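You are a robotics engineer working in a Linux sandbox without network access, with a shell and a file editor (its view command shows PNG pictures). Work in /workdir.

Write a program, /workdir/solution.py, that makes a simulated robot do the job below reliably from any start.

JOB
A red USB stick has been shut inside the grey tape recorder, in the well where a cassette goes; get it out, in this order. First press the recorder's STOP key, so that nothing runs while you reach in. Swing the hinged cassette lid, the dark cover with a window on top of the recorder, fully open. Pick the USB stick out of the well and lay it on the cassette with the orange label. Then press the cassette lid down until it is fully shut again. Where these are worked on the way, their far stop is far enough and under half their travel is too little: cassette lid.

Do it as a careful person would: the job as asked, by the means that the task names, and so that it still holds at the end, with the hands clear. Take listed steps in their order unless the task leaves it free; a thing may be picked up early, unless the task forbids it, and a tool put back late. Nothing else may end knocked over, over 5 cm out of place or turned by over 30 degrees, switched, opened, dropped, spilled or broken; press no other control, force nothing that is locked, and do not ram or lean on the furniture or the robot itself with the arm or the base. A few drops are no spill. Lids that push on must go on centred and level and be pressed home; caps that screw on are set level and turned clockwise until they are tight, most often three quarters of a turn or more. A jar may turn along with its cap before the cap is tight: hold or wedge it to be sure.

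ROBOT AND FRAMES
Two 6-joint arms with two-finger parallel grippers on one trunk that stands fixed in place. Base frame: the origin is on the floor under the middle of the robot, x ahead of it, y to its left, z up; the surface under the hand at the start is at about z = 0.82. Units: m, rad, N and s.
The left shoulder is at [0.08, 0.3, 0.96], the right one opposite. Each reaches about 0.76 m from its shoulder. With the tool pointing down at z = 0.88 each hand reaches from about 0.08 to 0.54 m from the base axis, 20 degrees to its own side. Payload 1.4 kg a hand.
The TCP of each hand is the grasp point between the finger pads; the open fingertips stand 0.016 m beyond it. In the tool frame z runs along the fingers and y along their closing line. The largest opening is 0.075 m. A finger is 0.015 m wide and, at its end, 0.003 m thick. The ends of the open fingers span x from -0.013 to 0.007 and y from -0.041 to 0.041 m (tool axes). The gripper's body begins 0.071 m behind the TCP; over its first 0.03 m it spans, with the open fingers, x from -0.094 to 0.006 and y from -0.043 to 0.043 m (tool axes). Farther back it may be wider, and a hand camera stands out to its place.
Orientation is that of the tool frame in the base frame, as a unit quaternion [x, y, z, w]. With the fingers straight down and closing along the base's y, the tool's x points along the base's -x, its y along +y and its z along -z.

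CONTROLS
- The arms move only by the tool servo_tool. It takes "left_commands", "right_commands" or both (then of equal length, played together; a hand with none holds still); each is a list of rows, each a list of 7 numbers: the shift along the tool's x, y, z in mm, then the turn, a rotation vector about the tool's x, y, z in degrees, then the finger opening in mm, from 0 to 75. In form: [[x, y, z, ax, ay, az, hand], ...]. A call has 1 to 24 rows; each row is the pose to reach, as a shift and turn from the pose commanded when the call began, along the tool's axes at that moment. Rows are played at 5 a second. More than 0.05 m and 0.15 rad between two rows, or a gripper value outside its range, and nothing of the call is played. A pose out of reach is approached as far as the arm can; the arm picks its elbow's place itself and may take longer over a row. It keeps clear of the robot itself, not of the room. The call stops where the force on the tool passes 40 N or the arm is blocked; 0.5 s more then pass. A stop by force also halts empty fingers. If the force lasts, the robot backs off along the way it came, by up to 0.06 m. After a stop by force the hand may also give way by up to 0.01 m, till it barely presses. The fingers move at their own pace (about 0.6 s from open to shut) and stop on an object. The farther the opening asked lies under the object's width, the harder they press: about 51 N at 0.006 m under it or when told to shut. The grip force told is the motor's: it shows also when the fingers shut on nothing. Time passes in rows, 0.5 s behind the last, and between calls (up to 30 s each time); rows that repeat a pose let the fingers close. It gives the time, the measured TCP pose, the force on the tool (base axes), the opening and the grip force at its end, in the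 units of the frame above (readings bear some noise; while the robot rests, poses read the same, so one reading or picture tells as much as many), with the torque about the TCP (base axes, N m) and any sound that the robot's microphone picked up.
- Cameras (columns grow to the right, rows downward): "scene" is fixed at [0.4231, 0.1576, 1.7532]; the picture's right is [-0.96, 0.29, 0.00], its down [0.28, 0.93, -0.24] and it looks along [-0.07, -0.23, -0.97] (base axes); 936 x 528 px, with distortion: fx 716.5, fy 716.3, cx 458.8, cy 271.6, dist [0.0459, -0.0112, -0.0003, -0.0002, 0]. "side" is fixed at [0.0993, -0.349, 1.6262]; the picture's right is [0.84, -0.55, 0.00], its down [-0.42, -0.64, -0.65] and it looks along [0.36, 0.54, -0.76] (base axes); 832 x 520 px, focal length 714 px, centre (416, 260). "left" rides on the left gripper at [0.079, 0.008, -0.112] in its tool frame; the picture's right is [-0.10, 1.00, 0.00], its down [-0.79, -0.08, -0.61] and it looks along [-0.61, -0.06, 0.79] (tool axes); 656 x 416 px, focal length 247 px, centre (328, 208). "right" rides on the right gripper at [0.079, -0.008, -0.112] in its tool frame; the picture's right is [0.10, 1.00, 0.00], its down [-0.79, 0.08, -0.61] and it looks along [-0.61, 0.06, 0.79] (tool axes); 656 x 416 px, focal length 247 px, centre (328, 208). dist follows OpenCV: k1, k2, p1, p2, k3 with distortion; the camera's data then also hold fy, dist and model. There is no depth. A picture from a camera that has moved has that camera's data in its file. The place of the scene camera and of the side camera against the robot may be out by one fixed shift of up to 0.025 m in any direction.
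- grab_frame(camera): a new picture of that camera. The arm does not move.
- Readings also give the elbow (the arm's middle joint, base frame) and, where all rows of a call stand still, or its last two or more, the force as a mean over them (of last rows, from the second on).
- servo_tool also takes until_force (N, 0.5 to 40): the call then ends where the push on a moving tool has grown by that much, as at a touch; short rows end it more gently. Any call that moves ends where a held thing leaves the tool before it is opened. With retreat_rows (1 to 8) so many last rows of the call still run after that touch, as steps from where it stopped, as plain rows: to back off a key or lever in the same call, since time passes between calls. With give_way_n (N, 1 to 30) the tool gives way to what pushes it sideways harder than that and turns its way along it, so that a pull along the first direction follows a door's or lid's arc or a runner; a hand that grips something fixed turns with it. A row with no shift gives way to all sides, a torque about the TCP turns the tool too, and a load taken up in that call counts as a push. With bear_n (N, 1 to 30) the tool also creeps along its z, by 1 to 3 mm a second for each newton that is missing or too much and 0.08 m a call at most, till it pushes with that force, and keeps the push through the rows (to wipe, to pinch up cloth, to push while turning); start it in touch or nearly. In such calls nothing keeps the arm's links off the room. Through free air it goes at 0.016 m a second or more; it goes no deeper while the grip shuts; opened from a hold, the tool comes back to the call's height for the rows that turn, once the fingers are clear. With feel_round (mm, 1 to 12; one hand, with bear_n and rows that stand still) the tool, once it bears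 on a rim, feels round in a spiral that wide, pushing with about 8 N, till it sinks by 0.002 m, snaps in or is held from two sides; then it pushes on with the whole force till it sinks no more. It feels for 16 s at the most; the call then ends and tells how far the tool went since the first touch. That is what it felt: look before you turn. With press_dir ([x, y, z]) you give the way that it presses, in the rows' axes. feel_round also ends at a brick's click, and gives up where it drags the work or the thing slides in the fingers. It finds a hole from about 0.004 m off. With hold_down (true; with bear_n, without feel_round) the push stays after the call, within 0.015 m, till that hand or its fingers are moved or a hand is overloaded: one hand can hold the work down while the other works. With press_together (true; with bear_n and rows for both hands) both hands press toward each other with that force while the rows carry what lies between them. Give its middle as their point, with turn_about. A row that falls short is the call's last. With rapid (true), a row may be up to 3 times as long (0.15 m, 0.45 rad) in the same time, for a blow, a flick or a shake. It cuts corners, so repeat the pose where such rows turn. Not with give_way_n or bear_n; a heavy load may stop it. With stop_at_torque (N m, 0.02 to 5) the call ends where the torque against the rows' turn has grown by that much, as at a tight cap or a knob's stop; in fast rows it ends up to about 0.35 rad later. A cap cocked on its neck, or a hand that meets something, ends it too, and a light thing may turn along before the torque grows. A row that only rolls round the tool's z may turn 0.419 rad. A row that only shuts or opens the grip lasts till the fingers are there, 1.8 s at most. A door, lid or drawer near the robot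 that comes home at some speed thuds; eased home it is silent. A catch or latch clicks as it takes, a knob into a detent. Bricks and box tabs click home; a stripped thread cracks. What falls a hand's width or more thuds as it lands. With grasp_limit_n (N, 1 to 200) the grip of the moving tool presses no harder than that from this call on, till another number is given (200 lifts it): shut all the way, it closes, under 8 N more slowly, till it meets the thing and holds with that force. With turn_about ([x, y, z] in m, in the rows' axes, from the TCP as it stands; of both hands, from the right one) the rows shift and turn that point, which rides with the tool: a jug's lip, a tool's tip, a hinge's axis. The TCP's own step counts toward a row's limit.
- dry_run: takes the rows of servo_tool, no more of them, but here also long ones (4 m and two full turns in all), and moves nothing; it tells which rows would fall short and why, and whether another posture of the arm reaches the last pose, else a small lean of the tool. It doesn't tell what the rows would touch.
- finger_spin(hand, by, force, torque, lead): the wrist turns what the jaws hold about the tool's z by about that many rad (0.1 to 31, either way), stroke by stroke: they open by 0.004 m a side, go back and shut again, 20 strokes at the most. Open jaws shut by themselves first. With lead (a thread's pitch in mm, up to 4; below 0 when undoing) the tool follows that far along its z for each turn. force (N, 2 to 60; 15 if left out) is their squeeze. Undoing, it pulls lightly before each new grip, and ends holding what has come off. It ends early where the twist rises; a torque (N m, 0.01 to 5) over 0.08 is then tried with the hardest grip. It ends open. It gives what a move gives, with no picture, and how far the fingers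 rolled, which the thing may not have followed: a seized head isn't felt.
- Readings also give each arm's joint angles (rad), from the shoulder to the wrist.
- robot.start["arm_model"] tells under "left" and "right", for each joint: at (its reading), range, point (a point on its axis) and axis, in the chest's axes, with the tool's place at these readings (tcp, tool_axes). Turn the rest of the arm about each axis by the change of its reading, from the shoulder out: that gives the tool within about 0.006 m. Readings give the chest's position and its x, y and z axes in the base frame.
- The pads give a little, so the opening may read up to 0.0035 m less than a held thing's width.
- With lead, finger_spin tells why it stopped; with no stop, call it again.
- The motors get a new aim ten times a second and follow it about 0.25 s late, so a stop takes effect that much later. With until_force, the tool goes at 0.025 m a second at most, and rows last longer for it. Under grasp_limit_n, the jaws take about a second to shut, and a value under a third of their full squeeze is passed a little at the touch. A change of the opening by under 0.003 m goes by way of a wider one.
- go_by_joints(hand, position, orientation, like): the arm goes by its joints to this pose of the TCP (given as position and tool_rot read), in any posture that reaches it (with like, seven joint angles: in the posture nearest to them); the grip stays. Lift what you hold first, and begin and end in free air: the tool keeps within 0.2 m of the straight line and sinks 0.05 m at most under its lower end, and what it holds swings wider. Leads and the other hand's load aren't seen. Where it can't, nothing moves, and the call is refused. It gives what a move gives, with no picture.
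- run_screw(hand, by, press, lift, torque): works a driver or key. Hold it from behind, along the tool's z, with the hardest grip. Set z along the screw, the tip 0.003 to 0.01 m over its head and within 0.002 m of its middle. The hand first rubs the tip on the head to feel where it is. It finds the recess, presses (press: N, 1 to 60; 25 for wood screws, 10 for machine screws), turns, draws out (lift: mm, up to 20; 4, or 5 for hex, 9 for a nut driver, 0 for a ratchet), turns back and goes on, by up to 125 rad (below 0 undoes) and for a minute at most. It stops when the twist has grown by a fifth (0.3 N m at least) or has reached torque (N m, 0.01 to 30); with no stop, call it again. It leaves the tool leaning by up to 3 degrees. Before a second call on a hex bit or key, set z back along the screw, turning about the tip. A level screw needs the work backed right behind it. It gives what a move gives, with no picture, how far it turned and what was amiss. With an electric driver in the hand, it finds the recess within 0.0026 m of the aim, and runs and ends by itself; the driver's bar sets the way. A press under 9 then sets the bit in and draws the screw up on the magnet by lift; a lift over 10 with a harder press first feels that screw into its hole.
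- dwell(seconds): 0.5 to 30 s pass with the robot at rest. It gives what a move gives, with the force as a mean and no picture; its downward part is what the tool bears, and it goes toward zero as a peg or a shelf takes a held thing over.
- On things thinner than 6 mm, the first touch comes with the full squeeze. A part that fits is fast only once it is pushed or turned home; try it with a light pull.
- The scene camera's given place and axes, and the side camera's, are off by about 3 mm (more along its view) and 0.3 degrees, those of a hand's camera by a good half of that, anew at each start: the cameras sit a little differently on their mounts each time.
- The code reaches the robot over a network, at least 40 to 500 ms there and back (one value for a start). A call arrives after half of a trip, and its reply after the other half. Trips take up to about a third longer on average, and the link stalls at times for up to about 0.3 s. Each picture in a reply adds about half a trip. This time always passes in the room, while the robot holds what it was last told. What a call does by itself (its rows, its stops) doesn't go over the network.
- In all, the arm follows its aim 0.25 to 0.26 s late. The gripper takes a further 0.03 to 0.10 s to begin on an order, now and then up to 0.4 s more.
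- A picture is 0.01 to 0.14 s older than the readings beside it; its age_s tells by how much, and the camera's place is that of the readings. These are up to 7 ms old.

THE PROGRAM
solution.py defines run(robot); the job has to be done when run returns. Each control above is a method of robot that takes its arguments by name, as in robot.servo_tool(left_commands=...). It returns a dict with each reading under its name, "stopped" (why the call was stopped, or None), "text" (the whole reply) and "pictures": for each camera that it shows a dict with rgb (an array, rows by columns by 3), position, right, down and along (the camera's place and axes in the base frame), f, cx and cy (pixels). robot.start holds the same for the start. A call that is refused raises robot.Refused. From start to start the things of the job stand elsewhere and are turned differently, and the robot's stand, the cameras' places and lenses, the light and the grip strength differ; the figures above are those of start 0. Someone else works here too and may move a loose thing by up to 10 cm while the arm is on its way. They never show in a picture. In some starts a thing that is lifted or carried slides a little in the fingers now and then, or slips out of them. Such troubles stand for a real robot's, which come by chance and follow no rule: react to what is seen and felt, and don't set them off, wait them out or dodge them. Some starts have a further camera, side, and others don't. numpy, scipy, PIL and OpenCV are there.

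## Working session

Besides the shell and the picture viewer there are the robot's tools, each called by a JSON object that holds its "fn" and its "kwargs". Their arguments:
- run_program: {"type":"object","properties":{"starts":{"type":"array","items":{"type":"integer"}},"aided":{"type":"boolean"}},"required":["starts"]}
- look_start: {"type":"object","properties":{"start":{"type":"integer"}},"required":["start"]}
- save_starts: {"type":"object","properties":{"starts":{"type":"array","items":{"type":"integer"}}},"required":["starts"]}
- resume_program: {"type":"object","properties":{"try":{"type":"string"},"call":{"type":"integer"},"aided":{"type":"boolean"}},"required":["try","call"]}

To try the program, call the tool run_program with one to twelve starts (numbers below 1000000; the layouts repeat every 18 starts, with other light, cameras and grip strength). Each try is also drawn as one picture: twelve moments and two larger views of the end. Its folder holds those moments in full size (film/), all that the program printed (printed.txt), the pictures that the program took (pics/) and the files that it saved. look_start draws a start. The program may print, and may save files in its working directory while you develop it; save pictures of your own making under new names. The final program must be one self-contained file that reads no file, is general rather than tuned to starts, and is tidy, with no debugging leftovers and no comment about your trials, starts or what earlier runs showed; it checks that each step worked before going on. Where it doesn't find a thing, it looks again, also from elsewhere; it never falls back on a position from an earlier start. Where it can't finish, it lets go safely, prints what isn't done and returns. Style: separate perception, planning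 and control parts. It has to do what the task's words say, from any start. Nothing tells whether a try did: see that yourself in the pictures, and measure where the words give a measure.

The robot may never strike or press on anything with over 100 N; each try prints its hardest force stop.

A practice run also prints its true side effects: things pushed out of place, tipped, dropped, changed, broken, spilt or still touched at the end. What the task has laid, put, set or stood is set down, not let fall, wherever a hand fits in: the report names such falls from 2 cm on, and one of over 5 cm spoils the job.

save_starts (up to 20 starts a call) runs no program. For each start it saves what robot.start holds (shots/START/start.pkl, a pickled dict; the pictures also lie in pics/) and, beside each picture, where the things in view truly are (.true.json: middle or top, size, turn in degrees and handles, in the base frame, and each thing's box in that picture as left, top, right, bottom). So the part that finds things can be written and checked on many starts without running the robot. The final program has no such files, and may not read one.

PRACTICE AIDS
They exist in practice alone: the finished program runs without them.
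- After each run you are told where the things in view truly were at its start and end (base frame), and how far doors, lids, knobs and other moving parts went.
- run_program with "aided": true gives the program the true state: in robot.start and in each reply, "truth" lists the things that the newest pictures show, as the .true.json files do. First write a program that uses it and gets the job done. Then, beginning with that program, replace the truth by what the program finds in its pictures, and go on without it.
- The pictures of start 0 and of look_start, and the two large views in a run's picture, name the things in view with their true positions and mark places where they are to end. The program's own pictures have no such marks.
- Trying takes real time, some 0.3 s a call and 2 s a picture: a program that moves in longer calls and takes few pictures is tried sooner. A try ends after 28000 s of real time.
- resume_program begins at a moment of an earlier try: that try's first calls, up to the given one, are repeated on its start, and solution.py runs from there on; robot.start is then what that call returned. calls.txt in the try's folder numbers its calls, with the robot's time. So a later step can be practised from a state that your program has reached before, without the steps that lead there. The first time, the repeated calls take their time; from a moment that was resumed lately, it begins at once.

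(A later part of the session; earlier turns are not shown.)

View /workdir/runs/014_start2003/film.png

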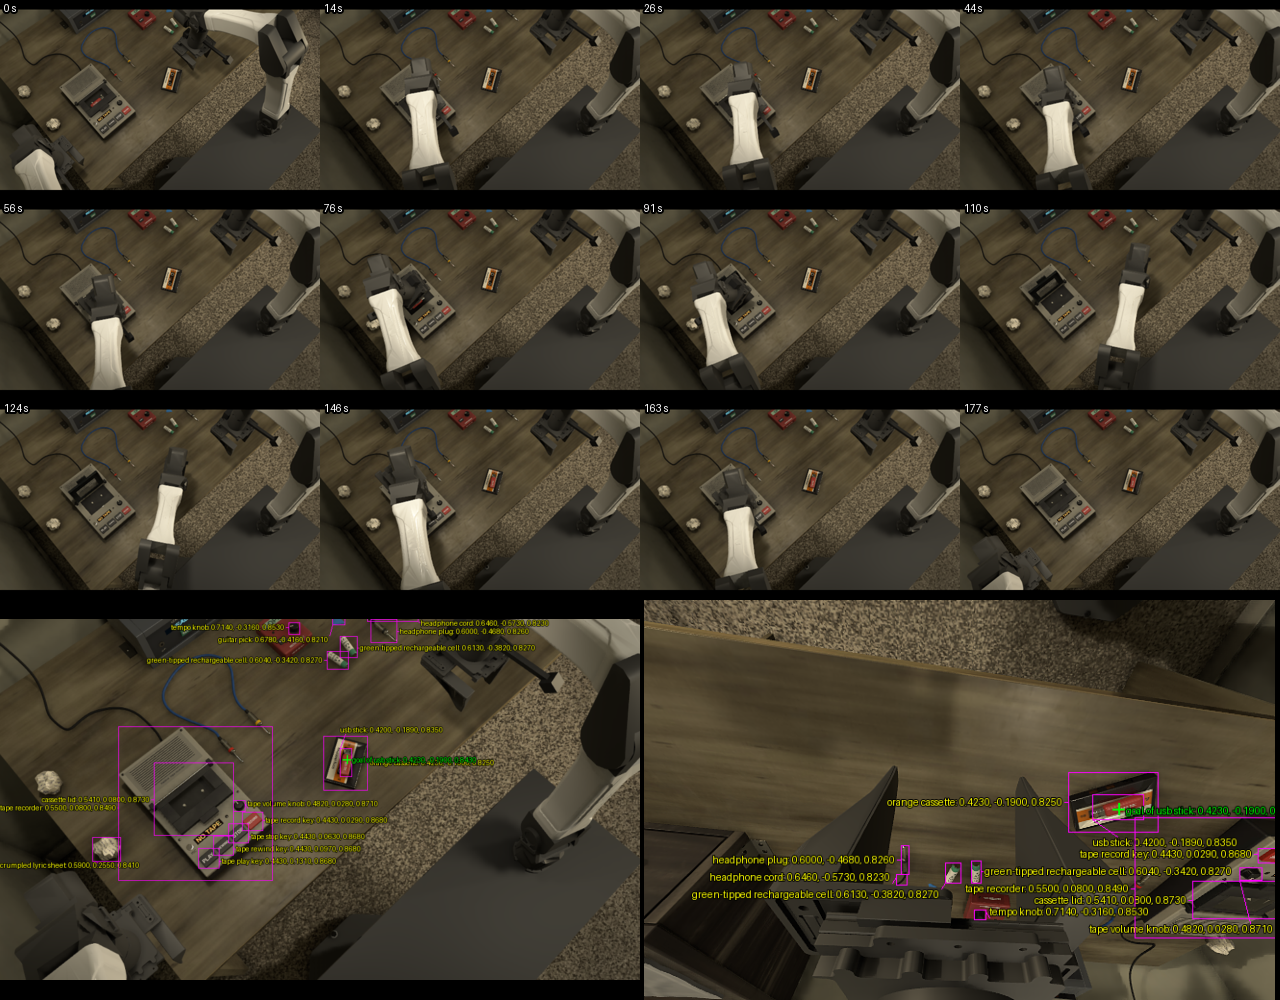

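{"fn": "run_program", "kwargs": {"starts": [2009,2010,2011,2012,2013,2014,2015,2016,2017], "aided": false}}

```text
start 2009: the program ran to its end; ended at 121 s after 105 calls; force stops 0; side effects: none; picture: runs/015_start2009/film.png
truly, at the start (base frame, m): tape stop key middle [0.443, 0.163, 0.868], slid to -0.0 (shut 0.0, open 0.002); cassette lid middle [0.541, 0.18, 0.873], turned to -0.0 degrees (shut 0.0, open 105.0); usb stick middle [0.541, 0.185, 0.862], turned -89.0 degrees; orange cassette middle [0.38, 0.001, 0.825], turned 130.0 degrees; tape play key middle [0.443, 0.231, 0.868], slid to -0.0 (shut 0.0, open 0.002); tape rewind key middle [0.443, 0.197, 0.868], slid to -0.0 (shut 0.0, open 0.002); tape record key middle [0.443, 0.129, 0.868], slid to -0.0 (shut 0.0, open 0.002); tape volume knob middle [0.482, 0.128, 0.871], turned to 135.0 degrees (shut 0.0, open 270.0); tape recorder middle [0.55, 0.18, 0.849], turned -90.0 degrees; crumpled lyric sheet middle [0.59, 0.355, 0.841], turned -90.0 degrees; green-tipped rechargeable cell middle [0.604, -0.242, 0.827], turned -82.0 degrees; headphone plug middle [0.6, -0.368, 0.826], turned -90.0 degrees; green-tipped rechargeable cell middle [0.613, -0.282, 0.827], turned -102.0 degrees; guitar pick middle [0.678, -0.316, 0.821], turned -60.0 degrees; headphone cord middle [0.646, -0.473, 0.823]; red lead plug middle [0.608, 0.06, 0.826], turned -90.0 degrees
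truly, at the end (base frame, m): tape stop key middle [0.443, 0.163, 0.868], slid to -0.0 (shut 0.0, open 0.002); cassette lid middle [0.542, 0.18, 0.873], turned to -0.0 degrees (shut 0.0, open 105.0); usb stick middle [0.383, -0.001, 0.835], turned -43.0 degrees; orange cassette middle [0.38, 0.001, 0.825], turned 129.0 degrees; tape play key middle [0.443, 0.231, 0.868], slid to -0.0 (shut 0.0, open 0.002); tape rewind key middle [0.443, 0.197, 0.868], slid to -0.0 (shut 0.0, open 0.002); tape record key middle [0.443, 0.129, 0.868], slid to -0.0 (shut 0.0, open 0.002); tape volume knob middle [0.482, 0.128, 0.871], turned to 135.0 degrees (shut 0.0, open 270.0); tape recorder middle [0.55, 0.18, 0.849], turned -90.0 degrees; crumpled lyric sheet middle [0.59, 0.355, 0.841], turned -90.0 degrees; headphone plug middle [0.6, -0.368, 0.826], turned -90.0 degrees; green-tipped rechargeable cell middle [0.613, -0.282, 0.827], turned -102.0 degrees; green-tipped rechargeable cell middle [0.604, -0.242, 0.827], turned -82.0 degrees; headphone cord middle [0.646, -0.473, 0.823]; guitar pick middle [0.678, -0.316, 0.821], turned -60.0 degrees; red lead plug middle [0.608, 0.06, 0.826], turned -90.0 degrees
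truly, parts that move: tape stop key slides from 0 (shut) to 2 (open) mm: -0 at the start, -0 to 2 on the way, -0 at the end; cassette lid turns from 0 (shut) to 105 (open) degrees: -0 at the start, -0 to 105 on the way, -0 at the end; tape play key slides from 0 (shut) to 2 (open) mm: -0 at the start, -0 to -0 on the way, -0 at the end; tape rewind key slides from 0 (shut) to 2 (open) mm: -0 at the start, -0 to -0 on the way, -0 at the end; tape record key slides from 0 (shut) to 2 (open) mm: -0 at the start, -0 to -0 on the way, -0 at the end; tape volume knob turns from 0 (shut) to 270 (open) degrees: 135 at the start, 135 to 135 on the way, 135 at the end; tempo knob turns from 0 (shut) to 270 (open) degrees: 68 at the start, 68 to 68 on the way, 68 at the end
Done: find the things
Done: press STOP
Done: open the lid
Done: lay the stick on the cassette
Done: shut the lid
Done: see that the stick is still in place

start 2010: the program ran to its end; ended at 120 s after 106 calls; force stops 0; side effects: none; picture: runs/015_start2010/film.png
truly, at the start (base frame, m): tape stop key middle [0.443, 0.113, 0.868], slid to -0.0 (shut 0.0, open 0.002); cassette lid middle [0.541, 0.13, 0.873], turned to -0.0 degrees (shut 0.0, open 105.0); usb stick middle [0.541, 0.135, 0.862], turned -89.0 degrees; orange cassette middle [0.453, -0.054, 0.825], turned -139.0 degrees; tape play key middle [0.443, 0.181, 0.868], slid to -0.0 (shut 0.0, open 0.002); tape rewind key middle [0.443, 0.147, 0.868], slid to -0.0 (shut 0.0, open 0.002); crumpled lyric sheet middle [0.59, 0.305, 0.841], turned -90.0 degrees; green-tipped rechargeable cell middle [0.604, -0.292, 0.827], turned -82.0 degrees; tape record key middle [0.443, 0.079, 0.868], slid to -0.0 (shut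 0.0, open 0.002); tape recorder middle [0.55, 0.13, 0.849], turned -90.0 degrees; tape volume knob middle [0.482, 0.078, 0.871], turned to 135.0 degrees (shut 0.0, open 270.0); headphone plug middle [0.6, -0.418, 0.826], turned -90.0 degrees; guitar pick middle [0.678, -0.366, 0.821], turned -60.0 degrees; tempo knob middle [0.714, -0.266, 0.853], turned to 68.0 degrees (shut 0.0, open 270.0); metronome start key middle [0.71, -0.229, 0.847], slid to -0.0 (shut 0.0, open 0.002); yellow lead plug middle [0.618, -0.07, 0.826], turned -90.0 degrees
truly, at the end (base frame, m): tape stop key middle [0.443, 0.113, 0.868], slid to -0.0 (shut 0.0, open 0.002); cassette lid middle [0.541, 0.13, 0.873], turned to -0.0 degrees (shut 0.0, open 105.0); usb stick middle [0.454, -0.053, 0.835], turned 17.0 degrees; orange cassette middle [0.453, -0.054, 0.825], turned -139.0 degrees; tape play key middle [0.443, 0.181, 0.868], slid to -0.0 (shut 0.0, open 0.002); tape rewind key middle [0.443, 0.147, 0.868], slid to -0.0 (shut 0.0, open 0.002); tape record key middle [0.443, 0.079, 0.868], slid to -0.0 (shut 0.0, open 0.002); tape volume knob middle [0.482, 0.078, 0.871], turned to 135.0 degrees (shut 0.0, open 270.0); crumpled lyric sheet middle [0.59, 0.305, 0.841], turned -90.0 degrees; tape recorder middle [0.55, 0.13, 0.849], turned -90.0 degrees; headphone plug middle [0.6, -0.418, 0.826], turned -90.0 degrees; green-tipped rechargeable cell middle [0.613, -0.332, 0.827], turned -102.0 degrees; green-tipped rechargeable cell middle [0.604, -0.292, 0.827], turned -82.0 degrees; headphone cord middle [0.646, -0.523, 0.823]; guitar pick middle [0.678, -0.366, 0.821], turned -60.0 degrees; tempo knob middle [0.714, -0.266, 0.853], turned to 68.0 degrees (shut 0.0, open 270.0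)
truly, parts that move: tape stop key slides from 0 (shut) to 2 (open) mm: -0 at the start, -0 to 2 on the way, -0 at the end; cassette lid turns from 0 (shut) to 105 (open) degrees: -0 at the start, -0 to 105 on the way, -0 at the end; tape play key slides from 0 (shut) to 2 (open) mm: -0 at the start, -0 to -0 on the way, -0 at the end; tape rewind key slides from 0 (shut) to 2 (open) mm: -0 at the start, -0 to -0 on the way, -0 at the end; tape record key slides from 0 (shut) to 2 (open) mm: -0 at the start, -0 to -0 on the way, -0 at the end; tape volume knob turns from 0 (shut) to 270 (open) degrees: 135 at the start, 135 to 135 on the way, 135 at the end; tempo knob turns from 0 (shut) to 270 (open) degrees: 68 at the start, 68 to 68 on the way, 68 at the end; metronome start key slides from 0 (shut) to 2 (open) mm: -0 at the start, -0 to -0 on the way, -0 at the end
Done: find the things
Done: press STOP
Done: open the lid
Done: lay the stick on the cassette
Done: shut the lid
Done: see that the stick is still in place

start 2011: the program ran to its end; ended at 118 s after 107 calls; force stops 0; side effects: none; picture: runs/015_start2011/film.png
truly, at the start (base frame, m): tape stop key middle [0.393, 0.113, 0.868], slid to -0.0 (shut 0.0, open 0.002); cassette lid middle [0.491, 0.13, 0.873], turned to -0.0 degrees (shut 0.0, open 105.0); usb stick middle [0.491, 0.135, 0.862], turned -89.0 degrees; orange cassette middle [0.309, -0.085, 0.825], turned 90.0 degrees; tape play key middle [0.393, 0.181, 0.868], slid to -0.0 (shut 0.0, open 0.002); crumpled lyric sheet middle [0.54, 0.305, 0.841], turned -90.0 degrees; tape rewind key middle [0.393, 0.147, 0.868], slid to -0.0 (shut 0.0, open 0.002); green-tipped rechargeable cell middle [0.554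, -0.292, 0.827], turned -82.0 degrees; green-tipped rechargeable cell middle [0.563, -0.332, 0.827], turned -102.0 degrees; headphone plug middle [0.55, -0.418, 0.826], turned -90.0 degrees; tape recorder middle [0.5, 0.13, 0.849], turned -90.0 degrees; tape record key middle [0.393, 0.079, 0.868], slid to -0.0 (shut 0.0, open 0.002); tape volume knob middle [0.432, 0.078, 0.871], turned to 135.0 degrees (shut 0.0, open 270.0); guitar pick middle [0.628, -0.366, 0.821], turned -60.0 degrees; tempo knob middle [0.664, -0.266, 0.853], turned to 68.0 degrees (shut 0.0, open 270.0); metronome start key middle [0.66, -0.229, 0.847], slid to -0.0 (shut 0.0, open 0.002)
truly, at the end (base frame, m): tape stop key middle [0.393, 0.113, 0.868], slid to -0.0 (shut 0.0, open 0.002); cassette lid middle [0.492, 0.13, 0.873], turned to -0.0 degrees (shut 0.0, open 105.0); usb stick middle [0.314, -0.087, 0.835], turned -85.0 degrees; orange cassette middle [0.309, -0.085, 0.825], turned 90.0 degrees; tape play key middle [0.393, 0.181, 0.868], slid to -0.0 (shut 0.0, open 0.002); tape rewind key middle [0.393, 0.147, 0.868], slid to -0.0 (shut 0.0, open 0.002); crumpled lyric sheet middle [0.54, 0.305, 0.841], turned -90.0 degrees; tape record key middle [0.393, 0.079, 0.868], slid to -0.0 (shut 0.0, open 0.002); tape volume knob middle [0.432, 0.078, 0.871], turned to 135.0 degrees (shut 0.0, open 270.0); headphone plug middle [0.55, -0.418, 0.826], turned -90.0 degrees; tape recorder middle [0.5, 0.13, 0.849], turned -90.0 degrees; green-tipped rechargeable cell middle [0.563, -0.332, 0.827], turned -102.0 degrees; green-tipped rechargeable cell middle [0.554, -0.292, 0.827], turned -82.0 degrees; headphone cord middle [0.596, -0.523, 0.823]; guitar pick middle [0.628, -0.366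, 0.821], turned -60.0 degrees; tempo knob middle [0.664, -0.266, 0.853], turned to 68.0 degrees (shut 0.0, open 270.0)
truly, parts that move: tape stop key slides from 0 (shut) to 2 (open) mm: -0 at the start, -0 to 2 on the way, -0 at the end; cassette lid turns from 0 (shut) to 105 (open) degrees: -0 at the start, -0 to 105 on the way, -0 at the end; tape play key slides from 0 (shut) to 2 (open) mm: -0 at the start, -0 to -0 on the way, -0 at the end; tape rewind key slides from 0 (shut) to 2 (open) mm: -0 at the start, -0 to -0 on the way, -0 at the end; tape record key slides from 0 (shut) to 2 (open) mm: -0 at the start, -0 to -0 on the way, -0 at the end; tape volume knob turns from 0 (shut) to 270 (open) degrees: 135 at the start, 135 to 135 on the way, 135 at the end; tempo knob turns from 0 (shut) to 270 (open) degrees: 68 at the start, 68 to 68 on the way, 68 at the end; metronome start key slides from 0 (shut) to 2 (open) mm: -0 at the start, -0 to -0 on the way, -0 at the end
Done: find the things
Done: press STOP
Done: open the lid
Done: lay the stick on the cassette
Done: shut the lid
Done: see that the stick is still in place

start 2012: the program ran to its end; ended at 161 s after 109 calls; force stops 0; side effects: none; picture: runs/015_start2012/film.png
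truly, at the start (base frame, m): tape stop key middle [0.443, 0.063, 0.868], slid to -0.0 (shut 0.0, open 0.002); cassette lid middle [0.541, 0.08, 0.873], turned to -0.0 degrees (shut 0.0, open 105.0); usb stick middle [0.541, 0.085, 0.862], turned -89.0 degrees; orange cassette middle [0.354, -0.148, 0.825], turned -25.0 degrees; tape play key middle [0.443, 0.131, 0.868], slid to -0.0 (shut 0.0, open 0.002); crumpled lyric sheet middle [0.59, 0.255, 0.841], turned -90.0 degrees; tape rewind key middle [0.443, 0.097, 0.868], slid to -0.0 (shut 0.0, open 0.002); green-tipped rechargeable cell middle [0.604, -0.342, 0.827], turned -82.0 degrees; green-tipped rechargeable cell middle [0.613, -0.382, 0.827], turned -102.0 degrees; tape recorder middle [0.55, 0.08, 0.849], turned -90.0 degrees; tape record key middle [0.443, 0.029, 0.868], slid to -0.0 (shut 0.0, open 0.002); tape volume knob middle [0.482, 0.028, 0.871], turned to 135.0 degrees (shut 0.0, open 270.0); yellow lead plug middle [0.618, -0.12, 0.826], turned -90.0 degrees; guitar pick middle [0.678, -0.416, 0.821], turned -60.0 degrees; metronome start key middle [0.71, -0.279, 0.847], slid to -0.0 (shut 0.0, open 0.002); tempo knob middle [0.714, -0.316, 0.853], turned to 68.0 degrees (shut 0.0, open 270.0)
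truly, at the end (base frame, m): tape stop key middle [0.443, 0.063, 0.868], slid to -0.0 (shut 0.0, open 0.002); cassette lid middle [0.541, 0.08, 0.873], turned to -0.0 degrees (shut 0.0, open 105.0); usb stick middle [0.347, -0.145, 0.835], turned -26.0 degrees; orange cassette middle [0.354, -0.148, 0.825], turned -26.0 degrees; tape play key middle [0.443, 0.131, 0.868], slid to -0.0 (shut 0.0, open 0.002); tape rewind key middle [0.443, 0.097, 0.868], slid to -0.0 (shut 0.0, open 0.002); crumpled lyric sheet middle [0.59, 0.255, 0.841], turned -90.0 degrees; tape record key middle [0.443, 0.029, 0.868], slid to -0.0 (shut 0.0, open 0.002); headphone plug middle [0.6, -0.468, 0.826], turned -90.0 degrees; green-tipped rechargeable cell middle [0.604, -0.342, 0.827], turned -82.0 degrees; green-tipped rechargeable cell middle [0.613, -0.382, 0.827], turned -102.0 degrees; tape volume knob middle [0.482, 0.028, 0.871], turned to 135.0 degrees (shut 0.0, open 270.0); tape recorder middle [0.55, 0.08, 0.849], turned -90.0 degrees; guitar pick middle [0.678, -0.416, 0.821], turned -60.0 degrees; headphone cord middle [0.646, -0.573, 0.823]; tempo knob middle [0.714, -0.316, 0.853], turned to 68.0 degrees (shut 0.0, open 270.0)
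truly, parts that move: tape stop key slides from 0 (shut) to 2 (open) mm: -0 at the start, -0 to 2 on the way, -0 at the end; cassette lid turns from 0 (shut) to 105 (open) degrees: -0 at the start, -0 to 105 on the way, -0 at the end; tape play key slides from 0 (shut) to 2 (open) mm: -0 at the start, -0 to -0 on the way, -0 at the end; tape rewind key slides from 0 (shut) to 2 (open) mm: -0 at the start, -0 to -0 on the way, -0 at the end; tape record key slides from 0 (shut) to 2 (open) mm: -0 at the start, -0 to -0 on the way, -0 at the end; tape volume knob turns from 0 (shut) to 270 (open) degrees: 135 at the start, 135 to 135 on the way, 135 at the end; metronome start key slides from 0 (shut) to 2 (open) mm: -0 at the start, -0 to -0 on the way, -0 at the end; tempo knob turns from 0 (shut) to 270 (open) degrees: 68 at the start, 68 to 68 on the way, 68 at the end
Done: find the things
Done: press STOP
Done: open the lid
Done: lay the stick on the cassette
Done: shut the lid
Done: see that the stick is still in place

start 2013: the program ran to its end; ended at 128 s after 101 calls; force stops 0; side effects: none; picture: runs/015_start2013/film.png
truly, at the start (base frame, m): tape stop key middle [0.393, 0.063, 0.868], slid to -0.0 (shut 0.0, open 0.002); cassette lid middle [0.491, 0.08, 0.873], turned to -0.0 degrees (shut 0.0, open 105.0); usb stick middle [0.491, 0.085, 0.862], turned -89.0 degrees; orange cassette middle [0.348, -0.178, 0.825], turned 76.0 degrees; crumpled lyric sheet middle [0.54, 0.255, 0.841], turned -90.0 degrees; tape play key middle [0.393, 0.131, 0.868], slid to -0.0 (shut 0.0, open 0.002); green-tipped rechargeable cell middle [0.554, -0.342, 0.827], turned -82.0 degrees; green-tipped rechargeable cell middle [0.563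, -0.382, 0.827], turned -102.0 degrees; tape rewind key middle [0.393, 0.097, 0.868], slid to -0.0 (shut 0.0, open 0.002); headphone plug middle [0.55, -0.468, 0.826], turned -90.0 degrees; tape recorder middle [0.5, 0.08, 0.849], turned -90.0 degrees; yellow lead plug middle [0.568, -0.12, 0.826], turned -90.0 degrees; metronome start key middle [0.66, -0.279, 0.847], slid to -0.0 (shut 0.0, open 0.002); guitar pick middle [0.628, -0.416, 0.821], turned -60.0 degrees; tempo knob middle [0.664, -0.316, 0.853], turned to 68.0 degrees (shut 0.0, open 270.0); tape record key middle [0.393, 0.029, 0.868], slid to -0.0 (shut 0.0, open 0.002)
truly, at the end (base frame, m): tape stop key middle [0.393, 0.063, 0.868], slid to -0.0 (shut 0.0, open 0.002); cassette lid middle [0.491, 0.08, 0.873], turned to 0.1 degrees (shut 0.0, open 105.0); usb stick middle [0.35, -0.182, 0.835], turned -89.0 degrees; orange cassette middle [0.349, -0.178, 0.825], turned 75.0 degrees; tape play key middle [0.393, 0.131, 0.868], slid to -0.0 (shut 0.0, open 0.002); tape rewind key middle [0.393, 0.097, 0.868], slid to -0.0 (shut 0.0, open 0.002); crumpled lyric sheet middle [0.54, 0.255, 0.841], turned -90.0 degrees; headphone plug middle [0.55, -0.468, 0.826], turned -90.0 degrees; green-tipped rechargeable cell middle [0.554, -0.342, 0.827], turned -82.0 degrees; green-tipped rechargeable cell middle [0.563, -0.382, 0.827], turned -102.0 degrees; tape record key middle [0.393, 0.029, 0.868], slid to -0.0 (shut 0.0, open 0.002); tape volume knob middle [0.432, 0.028, 0.871], turned to 135.0 degrees (shut 0.0, open 270.0); tape recorder middle [0.5, 0.08, 0.849], turned -90.0 degrees; guitar pick middle [0.628, -0.416, 0.821], turned -60.0 degrees; headphone cord middle [0.596, -0.573, 0.823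]; tempo knob middle [0.664, -0.316, 0.853], turned to 68.0 degrees (shut 0.0, open 270.0)
truly, parts that move: tape stop key slides from 0 (shut) to 2 (open) mm: -0 at the start, -0 to 2 on the way, -0 at the end; cassette lid turns from 0 (shut) to 105 (open) degrees: -0 at the start, -0 to 105 on the way, 0.1 at the end; tape play key slides from 0 (shut) to 2 (open) mm: -0 at the start, -0 to -0 on the way, -0 at the end; tape rewind key slides from 0 (shut) to 2 (open) mm: -0 at the start, -0 to -0 on the way, -0 at the end; metronome start key slides from 0 (shut) to 2 (open) mm: -0 at the start, -0 to -0 on the way, -0 at the end; tempo knob turns from 0 (shut) to 270 (open) degrees: 68 at the start, 68 to 68 on the way, 68 at the end; tape record key slides from 0 (shut) to 2 (open) mm: -0 at the start, -0 to -0 on the way, -0 at the end; tape volume knob turns from 0 (shut) to 270 (open) degrees: 135 at the start, 135 to 135 on the way, 135 at the end
Done: find the things
Done: press STOP
Done: open the lid
Done: lay the stick on the cassette
Done: shut the lid
Done: see that the stick is still in place

start 2014: the program ran to its end; ended at 224 s after 150 calls; force stops 0; side effects: none; picture: runs/015_start2014/film.png
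truly, at the start (base frame, m): tape stop key middle [0.443, 0.163, 0.868], slid to -0.0 (shut 0.0, open 0.002); cassette lid middle [0.541, 0.18, 0.873], turned to -0.0 degrees (shut 0.0, open 105.0); usb stick middle [0.541, 0.185, 0.862], turned -89.0 degrees; orange cassette middle [0.566, -0.106, 0.825], turned -34.0 degrees; tape play key middle [0.443, 0.231, 0.868], slid to -0.0 (shut 0.0, open 0.002); tape rewind key middle [0.443, 0.197, 0.868], slid to -0.0 (shut 0.0, open 0.002); tape record key middle [0.443, 0.129, 0.868], slid to -0.0 (shut 0.0, open 0.002); tape volume knob middle [0.482, 0.128, 0.871], turned to 135.0 degrees (shut 0.0, open 270.0); tape recorder middle [0.55, 0.18, 0.849], turned -90.0 degrees; crumpled lyric sheet middle [0.59, 0.355, 0.841], turned -90.0 degrees; headphone plug middle [0.6, -0.368, 0.826], turned -90.0 degrees; green-tipped rechargeable cell middle [0.604, -0.242, 0.827], turned -82.0 degrees; green-tipped rechargeable cell middle [0.613, -0.282, 0.827], turned -102.0 degrees; guitar pick middle [0.678, -0.316, 0.821], turned -60.0 degrees; headphone cord middle [0.646, -0.473, 0.823]; red lead plug middle [0.608, 0.06, 0.826], turned -90.0 degrees
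truly, at the end (base frame, m): tape stop key middle [0.443, 0.163, 0.868], slid to -0.0 (shut 0.0, open 0.002); cassette lid middle [0.542, 0.18, 0.873], turned to -0.0 degrees (shut 0.0, open 105.0); usb stick middle [0.574, -0.108, 0.835], turned -23.0 degrees; orange cassette middle [0.566, -0.107, 0.825], turned -34.0 degrees; tape play key middle [0.443, 0.231, 0.868], slid to -0.0 (shut 0.0, open 0.002); tape rewind key middle [0.443, 0.197, 0.868], slid to -0.0 (shut 0.0, open 0.002); tape record key middle [0.443, 0.129, 0.868], slid to -0.0 (shut 0.0, open 0.002); tape volume knob middle [0.482, 0.128, 0.871], turned to 135.0 degrees (shut 0.0, open 270.0); tape recorder middle [0.55, 0.18, 0.849], turned -90.0 degrees; crumpled lyric sheet middle [0.59, 0.355, 0.841], turned -90.0 degrees; headphone plug middle [0.6, -0.368, 0.826], turned -90.0 degrees; green-tipped rechargeable cell middle [0.613, -0.282, 0.827], turned -102.0 degrees; green-tipped rechargeable cell middle [0.604, -0.242, 0.827], turned -82.0 degrees; headphone cord middle [0.646, -0.473, 0.823]; guitar pick middle [0.678, -0.316, 0.821], turned -60.0 degrees; red lead plug middle [0.608, 0.06, 0.826], turned -90.0 degrees
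truly, parts that move: tape stop key slides from 0 (shut) to 2 (open) mm: -0 at the start, -0 to 2 on the way, -0 at the end; cassette lid turns from 0 (shut) to 105 (open) degrees: -0 at the start, -0 to 105 on the way, -0 at the end; tape play key slides from 0 (shut) to 2 (open) mm: -0 at the start, -0 to -0 on the way, -0 at the end; tape rewind key slides from 0 (shut) to 2 (open) mm: -0 at the start, -0 to -0 on the way, -0 at the end; tape record key slides from 0 (shut) to 2 (open) mm: -0 at the start, -0 to -0 on the way, -0 at the end; tape volume knob turns from 0 (shut) to 270 (open) degrees: 135 at the start, 135 to 135 on the way, 135 at the end; tempo knob turns from 0 (shut) to 270 (open) degrees: 68 at the start, 68 to 68 on the way, 68 at the end; metronome start key slides from 0 (shut) to 2 (open) mm: -0 at the start, -0 to -0 on the way, -0 at the end
Done: find the things
Done: press STOP
Done: open the lid
Done: lay the stick on the cassette
Done: shut the lid
Done: see that the stick is still in place

start 2015: the program ran to its end; ended at 194 s after 155 calls; force stops 0; side effects: none; picture: runs/015_start2015/film.png
truly, at the start (base frame, m): tape stop key middle [0.443, 0.113, 0.868], slid to -0.0 (shut 0.0, open 0.002); cassette lid middle [0.541, 0.13, 0.873], turned to -0.0 degrees (shut 0.0, open 105.0); usb stick middle [0.541, 0.135, 0.862], turned -89.0 degrees; orange cassette middle [0.48, -0.206, 0.825], turned 54.0 degrees; tape play key middle [0.443, 0.181, 0.868], slid to -0.0 (shut 0.0, open 0.002); tape rewind key middle [0.443, 0.147, 0.868], slid to -0.0 (shut 0.0, open 0.002); crumpled lyric sheet middle [0.59, 0.305, 0.841], turned -90.0 degrees; green-tipped rechargeable cell middle [0.604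, -0.292, 0.827], turned -82.0 degrees; tape record key middle [0.443, 0.079, 0.868], slid to -0.0 (shut 0.0, open 0.002); green-tipped rechargeable cell middle [0.613, -0.332, 0.827], turned -102.0 degrees; tape recorder middle [0.55, 0.13, 0.849], turned -90.0 degrees; tape volume knob middle [0.482, 0.078, 0.871], turned to 135.0 degrees (shut 0.0, open 270.0); headphone plug middle [0.6, -0.418, 0.826], turned -90.0 degrees; guitar pick middle [0.678, -0.366, 0.821], turned -60.0 degrees; tempo knob middle [0.714, -0.266, 0.853], turned to 68.0 degrees (shut 0.0, open 270.0); metronome start key middle [0.71, -0.229, 0.847], slid to -0.0 (shut 0.0, open 0.002)
truly, at the end (base frame, m): tape stop key middle [0.443, 0.113, 0.868], slid to -0.0 (shut 0.0, open 0.002); cassette lid middle [0.541, 0.13, 0.873], turned to -0.0 degrees (shut 0.0, open 105.0); usb stick middle [0.481, -0.204, 0.835], turned 56.0 degrees; orange cassette middle [0.48, -0.206, 0.825], turned 54.0 degrees; tape play key middle [0.443, 0.181, 0.868], slid to -0.0 (shut 0.0, open 0.002); tape rewind key middle [0.443, 0.147, 0.868], slid to -0.0 (shut 0.0, open 0.002); tape record key middle [0.443, 0.079, 0.868], slid to -0.0 (shut 0.0, open 0.002); tape volume knob middle [0.482, 0.078, 0.871], turned to 135.0 degrees (shut 0.0, open 270.0); crumpled lyric sheet middle [0.59, 0.305, 0.841], turned -90.0 degrees; tape recorder middle [0.55, 0.13, 0.849], turned -90.0 degrees; headphone plug middle [0.6, -0.418, 0.826], turned -90.0 degrees; green-tipped rechargeable cell middle [0.613, -0.332, 0.827], turned -102.0 degrees; green-tipped rechargeable cell middle [0.604, -0.292, 0.827], turned -82.0 degrees; headphone cord middle [0.646, -0.523, 0.823]; guitar pick middle [0.678, -0.366,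 0.821], turned -60.0 degrees; red lead plug middle [0.608, 0.01, 0.826], turned -90.0 degrees
truly, parts that move: tape stop key slides from 0 (shut) to 2 (open) mm: -0 at the start, -0 to 2 on the way, -0 at the end; cassette lid turns from 0 (shut) to 105 (open) degrees: -0 at the start, -0 to 105 on the way, -0 at the end; tape play key slides from 0 (shut) to 2 (open) mm: -0 at the start, -0 to -0 on the way, -0 at the end; tape rewind key slides from 0 (shut) to 2 (open) mm: -0 at the start, -0 to -0 on the way, -0 at the end; tape record key slides from 0 (shut) to 2 (open) mm: -0 at the start, -0 to -0 on the way, -0 at the end; tape volume knob turns from 0 (shut) to 270 (open) degrees: 135 at the start, 135 to 135 on the way, 135 at the end; tempo knob turns from 0 (shut) to 270 (open) degrees: 68 at the start, 68 to 68 on the way, 68 at the end; metronome start key slides from 0 (shut) to 2 (open) mm: -0 at the start, -0 to -0 on the way, -0 at the end
Done: find the things
Done: press STOP
Done: open the lid
Done: lay the stick on the cassette
Done: shut the lid
Done: see that the stick is still in place

start 2016: the program ran to its end; ended at 132 s after 118 calls; force stops 0; side effects: none; picture: runs/015_start2016/film.png
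truly, at the start (base frame, m): tape stop key middle [0.443, 0.063, 0.868], slid to -0.0 (shut 0.0, open 0.002); cassette lid middle [0.541, 0.08, 0.873], turned to -0.0 degrees (shut 0.0, open 105.0); usb stick middle [0.541, 0.085, 0.862], turned -89.0 degrees; orange cassette middle [0.444, -0.076, 0.825], turned 79.0 degrees; tape play key middle [0.443, 0.131, 0.868], slid to -0.0 (shut 0.0, open 0.002); crumpled lyric sheet middle [0.59, 0.255, 0.841], turned -90.0 degrees; tape rewind key middle [0.443, 0.097, 0.868], slid to -0.0 (shut 0.0, open 0.002); green-tipped rechargeable cell middle [0.604, -0.342, 0.827], turned -82.0 degrees; green-tipped rechargeable cell middle [0.613, -0.382, 0.827], turned -102.0 degrees; headphone plug middle [0.6, -0.468, 0.826], turned -90.0 degrees; tape recorder middle [0.55, 0.08, 0.849], turned -90.0 degrees; tape record key middle [0.443, 0.029, 0.868], slid to -0.0 (shut 0.0, open 0.002); tape volume knob middle [0.482, 0.028, 0.871], turned to 135.0 degrees (shut 0.0, open 270.0); yellow lead plug middle [0.618, -0.12, 0.826], turned -90.0 degrees; guitar pick middle [0.678, -0.416, 0.821], turned -60.0 degrees; metronome start key middle [0.71, -0.279, 0.847], slid to -0.0 (shut 0.0, open 0.002)
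truly, at the end (base frame, m): tape stop key middle [0.443, 0.063, 0.868], slid to -0.0 (shut 0.0, open 0.002); cassette lid middle [0.541, 0.08, 0.873], turned to -0.0 degrees (shut 0.0, open 105.0); usb stick middle [0.446, -0.079, 0.835], turned -89.0 degrees; orange cassette middle [0.444, -0.076, 0.825], turned 79.0 degrees; tape play key middle [0.443, 0.131, 0.868], slid to -0.0 (shut 0.0, open 0.002); tape rewind key middle [0.443, 0.097, 0.868], slid to -0.0 (shut 0.0, open 0.002); crumpled lyric sheet middle [0.59, 0.255, 0.841], turned -90.0 degrees; tape record key middle [0.443, 0.029, 0.868], slid to -0.0 (shut 0.0, open 0.002); headphone plug middle [0.6, -0.468, 0.826], turned -90.0 degrees; green-tipped rechargeable cell middle [0.604, -0.342, 0.827], turned -82.0 degrees; green-tipped rechargeable cell middle [0.613, -0.382, 0.827], turned -102.0 degrees; tape volume knob middle [0.482, 0.028, 0.871], turned to 135.0 degrees (shut 0.0, open 270.0); tape recorder middle [0.55, 0.08, 0.849], turned -90.0 degrees; guitar pick middle [0.678, -0.416, 0.821], turned -60.0 degrees; headphone cord middle [0.646, -0.573, 0.823]; tempo knob middle [0.714, -0.316, 0.853], turned to 68.0 degrees (shut 0.0, open 270.0)
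truly, parts that move: tape stop key slides from 0 (shut) to 2 (open) mm: -0 at the start, -0 to 2 on the way, -0 at the end; cassette lid turns from 0 (shut) to 105 (open) degrees: -0 at the start, -0 to 105 on the way, -0 at the end; tape play key slides from 0 (shut) to 2 (open) mm: -0 at the start, -0 to -0 on the way, -0 at the end; tape rewind key slides from 0 (shut) to 2 (open) mm: -0 at the start, -0 to -0 on the way, -0 at the end; tape record key slides from 0 (shut) to 2 (open) mm: -0 at the start, -0 to -0 on the way, -0 at the end; tape volume knob turns from 0 (shut) to 270 (open) degrees: 135 at the start, 135 to 135 on the way, 135 at the end; metronome start key slides from 0 (shut) to 2 (open) mm: -0 at the start, -0 to -0 on the way, -0 at the end; tempo knob turns from 0 (shut) to 270 (open) degrees: 68 at the start, 68 to 68 on the way, 68 at the end
Done: find the things
Done: press STOP
Done: open the lid
Done: lay the stick on the cassette
Done: shut the lid
Done: see that the stick is still in place

start 2017: the program ran to its end; ended at 150 s after 102 calls; force stops 0; side effects: none; picture: runs/015_start2017/film.png
truly, at the start (base frame, m): tape stop key middle [0.393, 0.063, 0.868], slid to -0.0 (shut 0.0, open 0.002); cassette lid middle [0.491, 0.08, 0.873], turned to -0.0 degrees (shut 0.0, open 105.0); usb stick middle [0.491, 0.085, 0.862], turned -89.0 degrees; orange cassette middle [0.3, -0.158, 0.825], turned -112.0 degrees; crumpled lyric sheet middle [0.54, 0.255, 0.841], turned -90.0 degrees; tape play key middle [0.393, 0.131, 0.868], slid to -0.0 (shut 0.0, open 0.002); green-tipped rechargeable cell middle [0.554, -0.342, 0.827], turned -82.0 degrees; green-tipped rechargeable cell middle [0.563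, -0.382, 0.827], turned -102.0 degrees; tape rewind key middle [0.393, 0.097, 0.868], slid to -0.0 (shut 0.0, open 0.002); headphone plug middle [0.55, -0.468, 0.826], turned -90.0 degrees; tape recorder middle [0.5, 0.08, 0.849], turned -90.0 degrees; yellow lead plug middle [0.568, -0.12, 0.826], turned -90.0 degrees; metronome start key middle [0.66, -0.279, 0.847], slid to -0.0 (shut 0.0, open 0.002); guitar pick middle [0.628, -0.416, 0.821], turned -60.0 degrees; tempo knob middle [0.664, -0.316, 0.853], turned to 68.0 degrees (shut 0.0, open 270.0); tape record key middle [0.393, 0.029, 0.868], slid to -0.0 (shut 0.0, open 0.002)
truly, at the end (base frame, m): tape stop key middle [0.393, 0.063, 0.868], slid to -0.0 (shut 0.0, open 0.002); cassette lid middle [0.491, 0.08, 0.873], turned to -0.0 degrees (shut 0.0, open 105.0); usb stick middle [0.299, -0.154, 0.835], turned -110.0 degrees; orange cassette middle [0.3, -0.158, 0.825], turned -112.0 degrees; tape play key middle [0.393, 0.131, 0.868], slid to -0.0 (shut 0.0, open 0.002); tape rewind key middle [0.393, 0.097, 0.868], slid to -0.0 (shut 0.0, open 0.002); crumpled lyric sheet middle [0.54, 0.255, 0.841], turned -90.0 degrees; headphone plug middle [0.55, -0.468, 0.826], turned -90.0 degrees; green-tipped rechargeable cell middle [0.554, -0.342, 0.827], turned -82.0 degrees; green-tipped rechargeable cell middle [0.563, -0.382, 0.827], turned -102.0 degrees; tape record key middle [0.393, 0.029, 0.868], slid to -0.0 (shut 0.0, open 0.002); tape volume knob middle [0.432, 0.028, 0.871], turned to 135.0 degrees (shut 0.0, open 270.0); tape recorder middle [0.5, 0.08, 0.849], turned -90.0 degrees; guitar pick middle [0.628, -0.416, 0.821], turned -60.0 degrees; headphone cord middle [0.596, -0.573, 0.823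]; tempo knob middle [0.664, -0.316, 0.853], turned to 68.0 degrees (shut 0.0, open 270.0)
truly, parts that move: tape stop key slides from 0 (shut) to 2 (open) mm: -0 at the start, -0 to 2 on the way, -0 at the end; cassette lid turns from 0 (shut) to 105 (open) degrees: -0 at the start, -0 to 105 on the way, -0 at the end; tape play key slides from 0 (shut) to 2 (open) mm: -0 at the start, -0 to -0 on the way, -0 at the end; tape rewind key slides from 0 (shut) to 2 (open) mm: -0 at the start, -0 to -0 on the way, -0 at the end; metronome start key slides from 0 (shut) to 2 (open) mm: -0 at the start, -0 to -0 on the way, -0 at the end; tempo knob turns from 0 (shut) to 270 (open) degrees: 68 at the start, 68 to 68 on the way, 68 at the end; tape record key slides from 0 (shut) to 2 (open) mm: -0 at the start, -0 to -0 on the way, -0 at the end; tape volume knob turns from 0 (shut) to 270 (open) degrees: 135 at the start, 135 to 135 on the way, 135 at the end
Done: find the things
Done: press STOP
Done: open the lid
Done: lay the stick on the cassette
Done: shut the lid
Done: see that the stick is still in place
```

```bash
cd /workdir && ls runs/015_start2014 && head -5 runs/015_start2014/calls.txt | cut -c1-400 && echo ---- && grep -l -i "slip" runs/01[45]_*/printed.txt; grep -i -c "thud\|left the tool\|stopped" runs/01[45]_*/calls.txt; ls -d runs/*start23
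```

```text
calls.txt
film
film.png
pics
printed.txt
solution.py
1 2.2 s servo_tool
2 4.9 s servo_tool
3 5.3 s grab_frame
4 6.0 s grab_frame
5 9.0 s servo_tool
----
runs/014_start2000/calls.txt:0
runs/014_start2001/calls.txt:0
runs/014_start2002/calls.txt:0
runs/014_start2003/calls.txt:0
runs/014_start2004/calls.txt:0
runs/014_start2005/calls.txt:0
runs/014_start2006/calls.txt:0
runs/014_start2007/calls.txt:0
runs/014_start2008/calls.txt:0
runs/015_start2009/calls.txt:0
runs/015_start2010/calls.txt:0
runs/015_start2011/calls.txt:0
runs/015_start2012/calls.txt:0
runs/015_start2013/calls.txt:0
runs/015_start2014/calls.txt:0
runs/015_start2015/calls.txt:0
runs/015_start2016/calls.txt:0
runs/015_start2017/calls.txt:0
runs/006_start23
```

{"fn": "run_program", "kwargs": {"starts": [31337,48211,90125,123457,240680,377003,451984,560119,618033,707106,832040,987654], "aided": false}}

```text
start 31337: the program ran to its end; ended at 192 s after 152 calls; force stops 0; side effects: none; picture: runs/016_start31337/film.png
truly, at the start (base frame, m): tape stop key middle [0.443, 0.113, 0.868], slid to -0.0 (shut 0.0, open 0.002); cassette lid middle [0.541, 0.13, 0.873], turned to -0.0 degrees (shut 0.0, open 105.0); usb stick middle [0.541, 0.135, 0.862], turned -89.0 degrees; orange cassette middle [0.48, -0.206, 0.825], turned 54.0 degrees; tape play key middle [0.443, 0.181, 0.868], slid to -0.0 (shut 0.0, open 0.002); tape rewind key middle [0.443, 0.147, 0.868], slid to -0.0 (shut 0.0, open 0.002); crumpled lyric sheet middle [0.59, 0.305, 0.841], turned -90.0 degrees; green-tipped rechargeable cell middle [0.604, -0.292, 0.827], turned -82.0 degrees; tape record key middle [0.443, 0.079, 0.868], slid to -0.0 (shut 0.0, open 0.002); green-tipped rechargeable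 cell middle [0.613, -0.332, 0.827], turned -102.0 degrees; tape recorder middle [0.55, 0.13, 0.849], turned -90.0 degrees; tape volume knob middle [0.482, 0.078, 0.871], turned to 135.0 degrees (shut 0.0, open 270.0); headphone plug middle [0.6, -0.418, 0.826], turned -90.0 degrees; guitar pick middle [0.678, -0.366, 0.821], turned -60.0 degrees; tempo knob middle [0.714, -0.266, 0.853], turned to 68.0 degrees (shut 0.0, open 270.0); metronome start key middle [0.71, -0.229, 0.847], slid to -0.0 (shut 0.0, open 0.002)
truly, at the end (base frame, m): tape stop key middle [0.443, 0.113, 0.868], slid to -0.0 (shut 0.0, open 0.002); cassette lid middle [0.542, 0.13, 0.873], turned to -0.0 degrees (shut 0.0, open 105.0); usb stick middle [0.482, -0.205, 0.835], turned 56.0 degrees; orange cassette middle [0.482, -0.206, 0.825], turned 54.0 degrees; tape play key middle [0.443, 0.181, 0.868], slid to -0.0 (shut 0.0, open 0.002); tape rewind key middle [0.443, 0.147, 0.868], slid to -0.0 (shut 0.0, open 0.002); tape record key middle [0.443, 0.079, 0.868], slid to -0.0 (shut 0.0, open 0.002); tape volume knob middle [0.482, 0.078, 0.871], turned to 135.0 degrees (shut 0.0, open 270.0); crumpled lyric sheet middle [0.59, 0.305, 0.841], turned -90.0 degrees; tape recorder middle [0.55, 0.13, 0.849], turned -90.0 degrees; headphone plug middle [0.6, -0.418, 0.826], turned -90.0 degrees; green-tipped rechargeable cell middle [0.613, -0.332, 0.827], turned -102.0 degrees; green-tipped rechargeable cell middle [0.604, -0.292, 0.827], turned -82.0 degrees; headphone cord middle [0.646, -0.523, 0.823]; guitar pick middle [0.678, -0.366, 0.821], turned -60.0 degrees; red lead plug middle [0.608, 0.01, 0.826], turned -90.0 degrees
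truly, parts that move: tape stop key slides from 0 (shut) to 2 (open) mm: -0 at the start, -0 to 2 on the way, -0 at the end; cassette lid turns from 0 (shut) to 105 (open) degrees: -0 at the start, -0 to 105 on the way, -0 at the end; tape play key slides from 0 (shut) to 2 (open) mm: -0 at the start, -0 to -0 on the way, -0 at the end; tape rewind key slides from 0 (shut) to 2 (open) mm: -0 at the start, -0 to -0 on the way, -0 at the end; tape record key slides from 0 (shut) to 2 (open) mm: -0 at the start, -0 to -0 on the way, -0 at the end; tape volume knob turns from 0 (shut) to 270 (open) degrees: 135 at the start, 135 to 135 on the way, 135 at the end; tempo knob turns from 0 (shut) to 270 (open) degrees: 68 at the start, 68 to 68 on the way, 68 at the end; metronome start key slides from 0 (shut) to 2 (open) mm: -0 at the start, -0 to -0 on the way, -0 at the end
Done: find the things
Done: press STOP
Done: open the lid
Done: lay the stick on the cassette
Done: shut the lid
Done: see that the stick is still in place

start 48211: the program ran to its end; ended at 154 s after 131 calls; force stops 0; side effects: none; picture: runs/016_start48211/film.png
truly, at the start (base frame, m): tape stop key middle [0.393, 0.063, 0.868], slid to -0.0 (shut 0.0, open 0.002); cassette lid middle [0.491, 0.08, 0.873], turned to -0.0 degrees (shut 0.0, open 105.0); usb stick middle [0.491, 0.085, 0.862], turned -89.0 degrees; orange cassette middle [0.369, -0.08, 0.825], turned 62.0 degrees; crumpled lyric sheet middle [0.54, 0.255, 0.841], turned -90.0 degrees; tape play key middle [0.393, 0.131, 0.868], slid to -0.0 (shut 0.0, open 0.002); green-tipped rechargeable cell middle [0.554, -0.342, 0.827], turned -82.0 degrees; green-tipped rechargeable cell middle [0.563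, -0.382, 0.827], turned -102.0 degrees; tape rewind key middle [0.393, 0.097, 0.868], slid to -0.0 (shut 0.0, open 0.002); headphone plug middle [0.55, -0.468, 0.826], turned -90.0 degrees; tape recorder middle [0.5, 0.08, 0.849], turned -90.0 degrees; yellow lead plug middle [0.568, -0.12, 0.826], turned -90.0 degrees; metronome start key middle [0.66, -0.279, 0.847], slid to -0.0 (shut 0.0, open 0.002); guitar pick middle [0.628, -0.416, 0.821], turned -60.0 degrees; tempo knob middle [0.664, -0.316, 0.853], turned to 68.0 degrees (shut 0.0, open 270.0); tape record key middle [0.393, 0.029, 0.868], slid to -0.0 (shut 0.0, open 0.002)
truly, at the end (base frame, m): tape stop key middle [0.393, 0.063, 0.868], slid to -0.0 (shut 0.0, open 0.002); cassette lid middle [0.492, 0.08, 0.873], turned to -0.0 degrees (shut 0.0, open 105.0); usb stick middle [0.368, -0.088, 0.835], turned -97.0 degrees; orange cassette middle [0.369, -0.079, 0.825], turned 61.0 degrees; tape play key middle [0.393, 0.131, 0.868], slid to -0.0 (shut 0.0, open 0.002); tape rewind key middle [0.393, 0.097, 0.868], slid to -0.0 (shut 0.0, open 0.002); crumpled lyric sheet middle [0.54, 0.255, 0.841], turned -90.0 degrees; headphone plug middle [0.55, -0.468, 0.826], turned -90.0 degrees; green-tipped rechargeable cell middle [0.554, -0.342, 0.827], turned -82.0 degrees; green-tipped rechargeable cell middle [0.563, -0.382, 0.827], turned -102.0 degrees; tape record key middle [0.393, 0.029, 0.868], slid to -0.0 (shut 0.0, open 0.002); tape volume knob middle [0.432, 0.028, 0.871], turned to 135.0 degrees (shut 0.0, open 270.0); tape recorder middle [0.5, 0.08, 0.849], turned -90.0 degrees; guitar pick middle [0.628, -0.416, 0.821], turned -60.0 degrees; headphone cord middle [0.596, -0.573, 0.823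]; tempo knob middle [0.664, -0.316, 0.853], turned to 68.0 degrees (shut 0.0, open 270.0)
truly, parts that move: tape stop key slides from 0 (shut) to 2 (open) mm: -0 at the start, -0 to 2 on the way, -0 at the end; cassette lid turns from 0 (shut) to 105 (open) degrees: -0 at the start, -0 to 105 on the way, -0 at the end; tape play key slides from 0 (shut) to 2 (open) mm: -0 at the start, -0 to -0 on the way, -0 at the end; tape rewind key slides from 0 (shut) to 2 (open) mm: -0 at the start, -0 to -0 on the way, -0 at the end; metronome start key slides from 0 (shut) to 2 (open) mm: -0 at the start, -0 to -0 on the way, -0 at the end; tempo knob turns from 0 (shut) to 270 (open) degrees: 68 at the start, 68 to 68 on the way, 68 at the end; tape record key slides from 0 (shut) to 2 (open) mm: -0 at the start, -0 to -0 on the way, -0 at the end; tape volume knob turns from 0 (shut) to 270 (open) degrees: 135 at the start, 135 to 135 on the way, 135 at the end
Done: find the things
Done: press STOP
Done: open the lid
The stick slipped out of the fingers.
Done: lay the stick on the cassette
Done: shut the lid
Done: see that the stick is still in place

start 90125: the program ran to its end; ended at 179 s after 159 calls; force stops 0; side effects: none; picture: runs/016_start90125/film.png
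truly, at the start (base frame, m): tape stop key middle [0.443, 0.113, 0.868], slid to -0.0 (shut 0.0, open 0.002); cassette lid middle [0.541, 0.13, 0.873], turned to -0.0 degrees (shut 0.0, open 105.0); usb stick middle [0.541, 0.135, 0.862], turned -89.0 degrees; orange cassette middle [0.48, -0.206, 0.825], turned 54.0 degrees; tape play key middle [0.443, 0.181, 0.868], slid to -0.0 (shut 0.0, open 0.002); tape rewind key middle [0.443, 0.147, 0.868], slid to -0.0 (shut 0.0, open 0.002); crumpled lyric sheet middle [0.59, 0.305, 0.841], turned -90.0 degrees; green-tipped rechargeable cell middle [0.604, -0.292, 0.827], turned -82.0 degrees; green-tipped rechargeable cell middle [0.613, -0.332, 0.827], turned -102.0 degrees; tape record key middle [0.443, 0.079, 0.868], slid to -0.0 (shut 0.0, open 0.002); tape recorder middle [0.55, 0.13, 0.849], turned -90.0 degrees; tape volume knob middle [0.482, 0.078, 0.871], turned to 135.0 degrees (shut 0.0, open 270.0); headphone plug middle [0.6, -0.418, 0.826], turned -90.0 degrees; guitar pick middle [0.678, -0.366, 0.821], turned -60.0 degrees; tempo knob middle [0.714, -0.266, 0.853], turned to 68.0 degrees (shut 0.0, open 270.0); metronome start key middle [0.71, -0.229, 0.847], slid to -0.0 (shut 0.0, open 0.002)
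truly, at the end (base frame, m): tape stop key middle [0.443, 0.113, 0.868], slid to -0.0 (shut 0.0, open 0.002); cassette lid middle [0.541, 0.13, 0.873], turned to -0.0 degrees (shut 0.0, open 105.0); usb stick middle [0.483, -0.205, 0.835], turned 55.0 degrees; orange cassette middle [0.48, -0.206, 0.825], turned 54.0 degrees; tape play key middle [0.443, 0.181, 0.868], slid to -0.0 (shut 0.0, open 0.002); tape rewind key middle [0.443, 0.147, 0.868], slid to -0.0 (shut 0.0, open 0.002); tape record key middle [0.443, 0.079, 0.868], slid to -0.0 (shut 0.0, open 0.002); tape volume knob middle [0.482, 0.078, 0.871], turned to 135.0 degrees (shut 0.0, open 270.0); crumpled lyric sheet middle [0.59, 0.305, 0.841], turned -90.0 degrees; headphone plug middle [0.6, -0.418, 0.826], turned -90.0 degrees; tape recorder middle [0.55, 0.13, 0.849], turned -90.0 degrees; green-tipped rechargeable cell middle [0.613, -0.332, 0.827], turned -102.0 degrees; green-tipped rechargeable cell middle [0.604, -0.292, 0.827], turned -82.0 degrees; headphone cord middle [0.646, -0.523, 0.823]; guitar pick middle [0.678, -0.366, 0.821], turned -60.0 degrees; tempo knob middle [0.714, -0.266, 0.853], turned to 68.0 degrees (shut 0.0, open 270.0)
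truly, parts that move: tape stop key slides from 0 (shut) to 2 (open) mm: -0 at the start, -0 to 2 on the way, -0 at the end; cassette lid turns from 0 (shut) to 105 (open) degrees: -0 at the start, -0 to 105 on the way, -0 at the end; tape play key slides from 0 (shut) to 2 (open) mm: -0 at the start, -0 to -0 on the way, -0 at the end; tape rewind key slides from 0 (shut) to 2 (open) mm: -0 at the start, -0 to -0 on the way, -0 at the end; tape record key slides from 0 (shut) to 2 (open) mm: -0 at the start, -0 to -0 on the way, -0 at the end; tape volume knob turns from 0 (shut) to 270 (open) degrees: 135 at the start, 135 to 135 on the way, 135 at the end; tempo knob turns from 0 (shut) to 270 (open) degrees: 68 at the start, 68 to 68 on the way, 68 at the end; metronome start key slides from 0 (shut) to 2 (open) mm: -0 at the start, -0 to -0 on the way, -0 at the end
Done: find the things
Done: press STOP
Done: open the lid
Done: lay the stick on the cassette
Done: shut the lid
Done: see that the stick is still in place

start 123457: the program ran to its end; ended at 142 s after 110 calls; force stops 0; side effects: none; picture: runs/016_start123457/film.png
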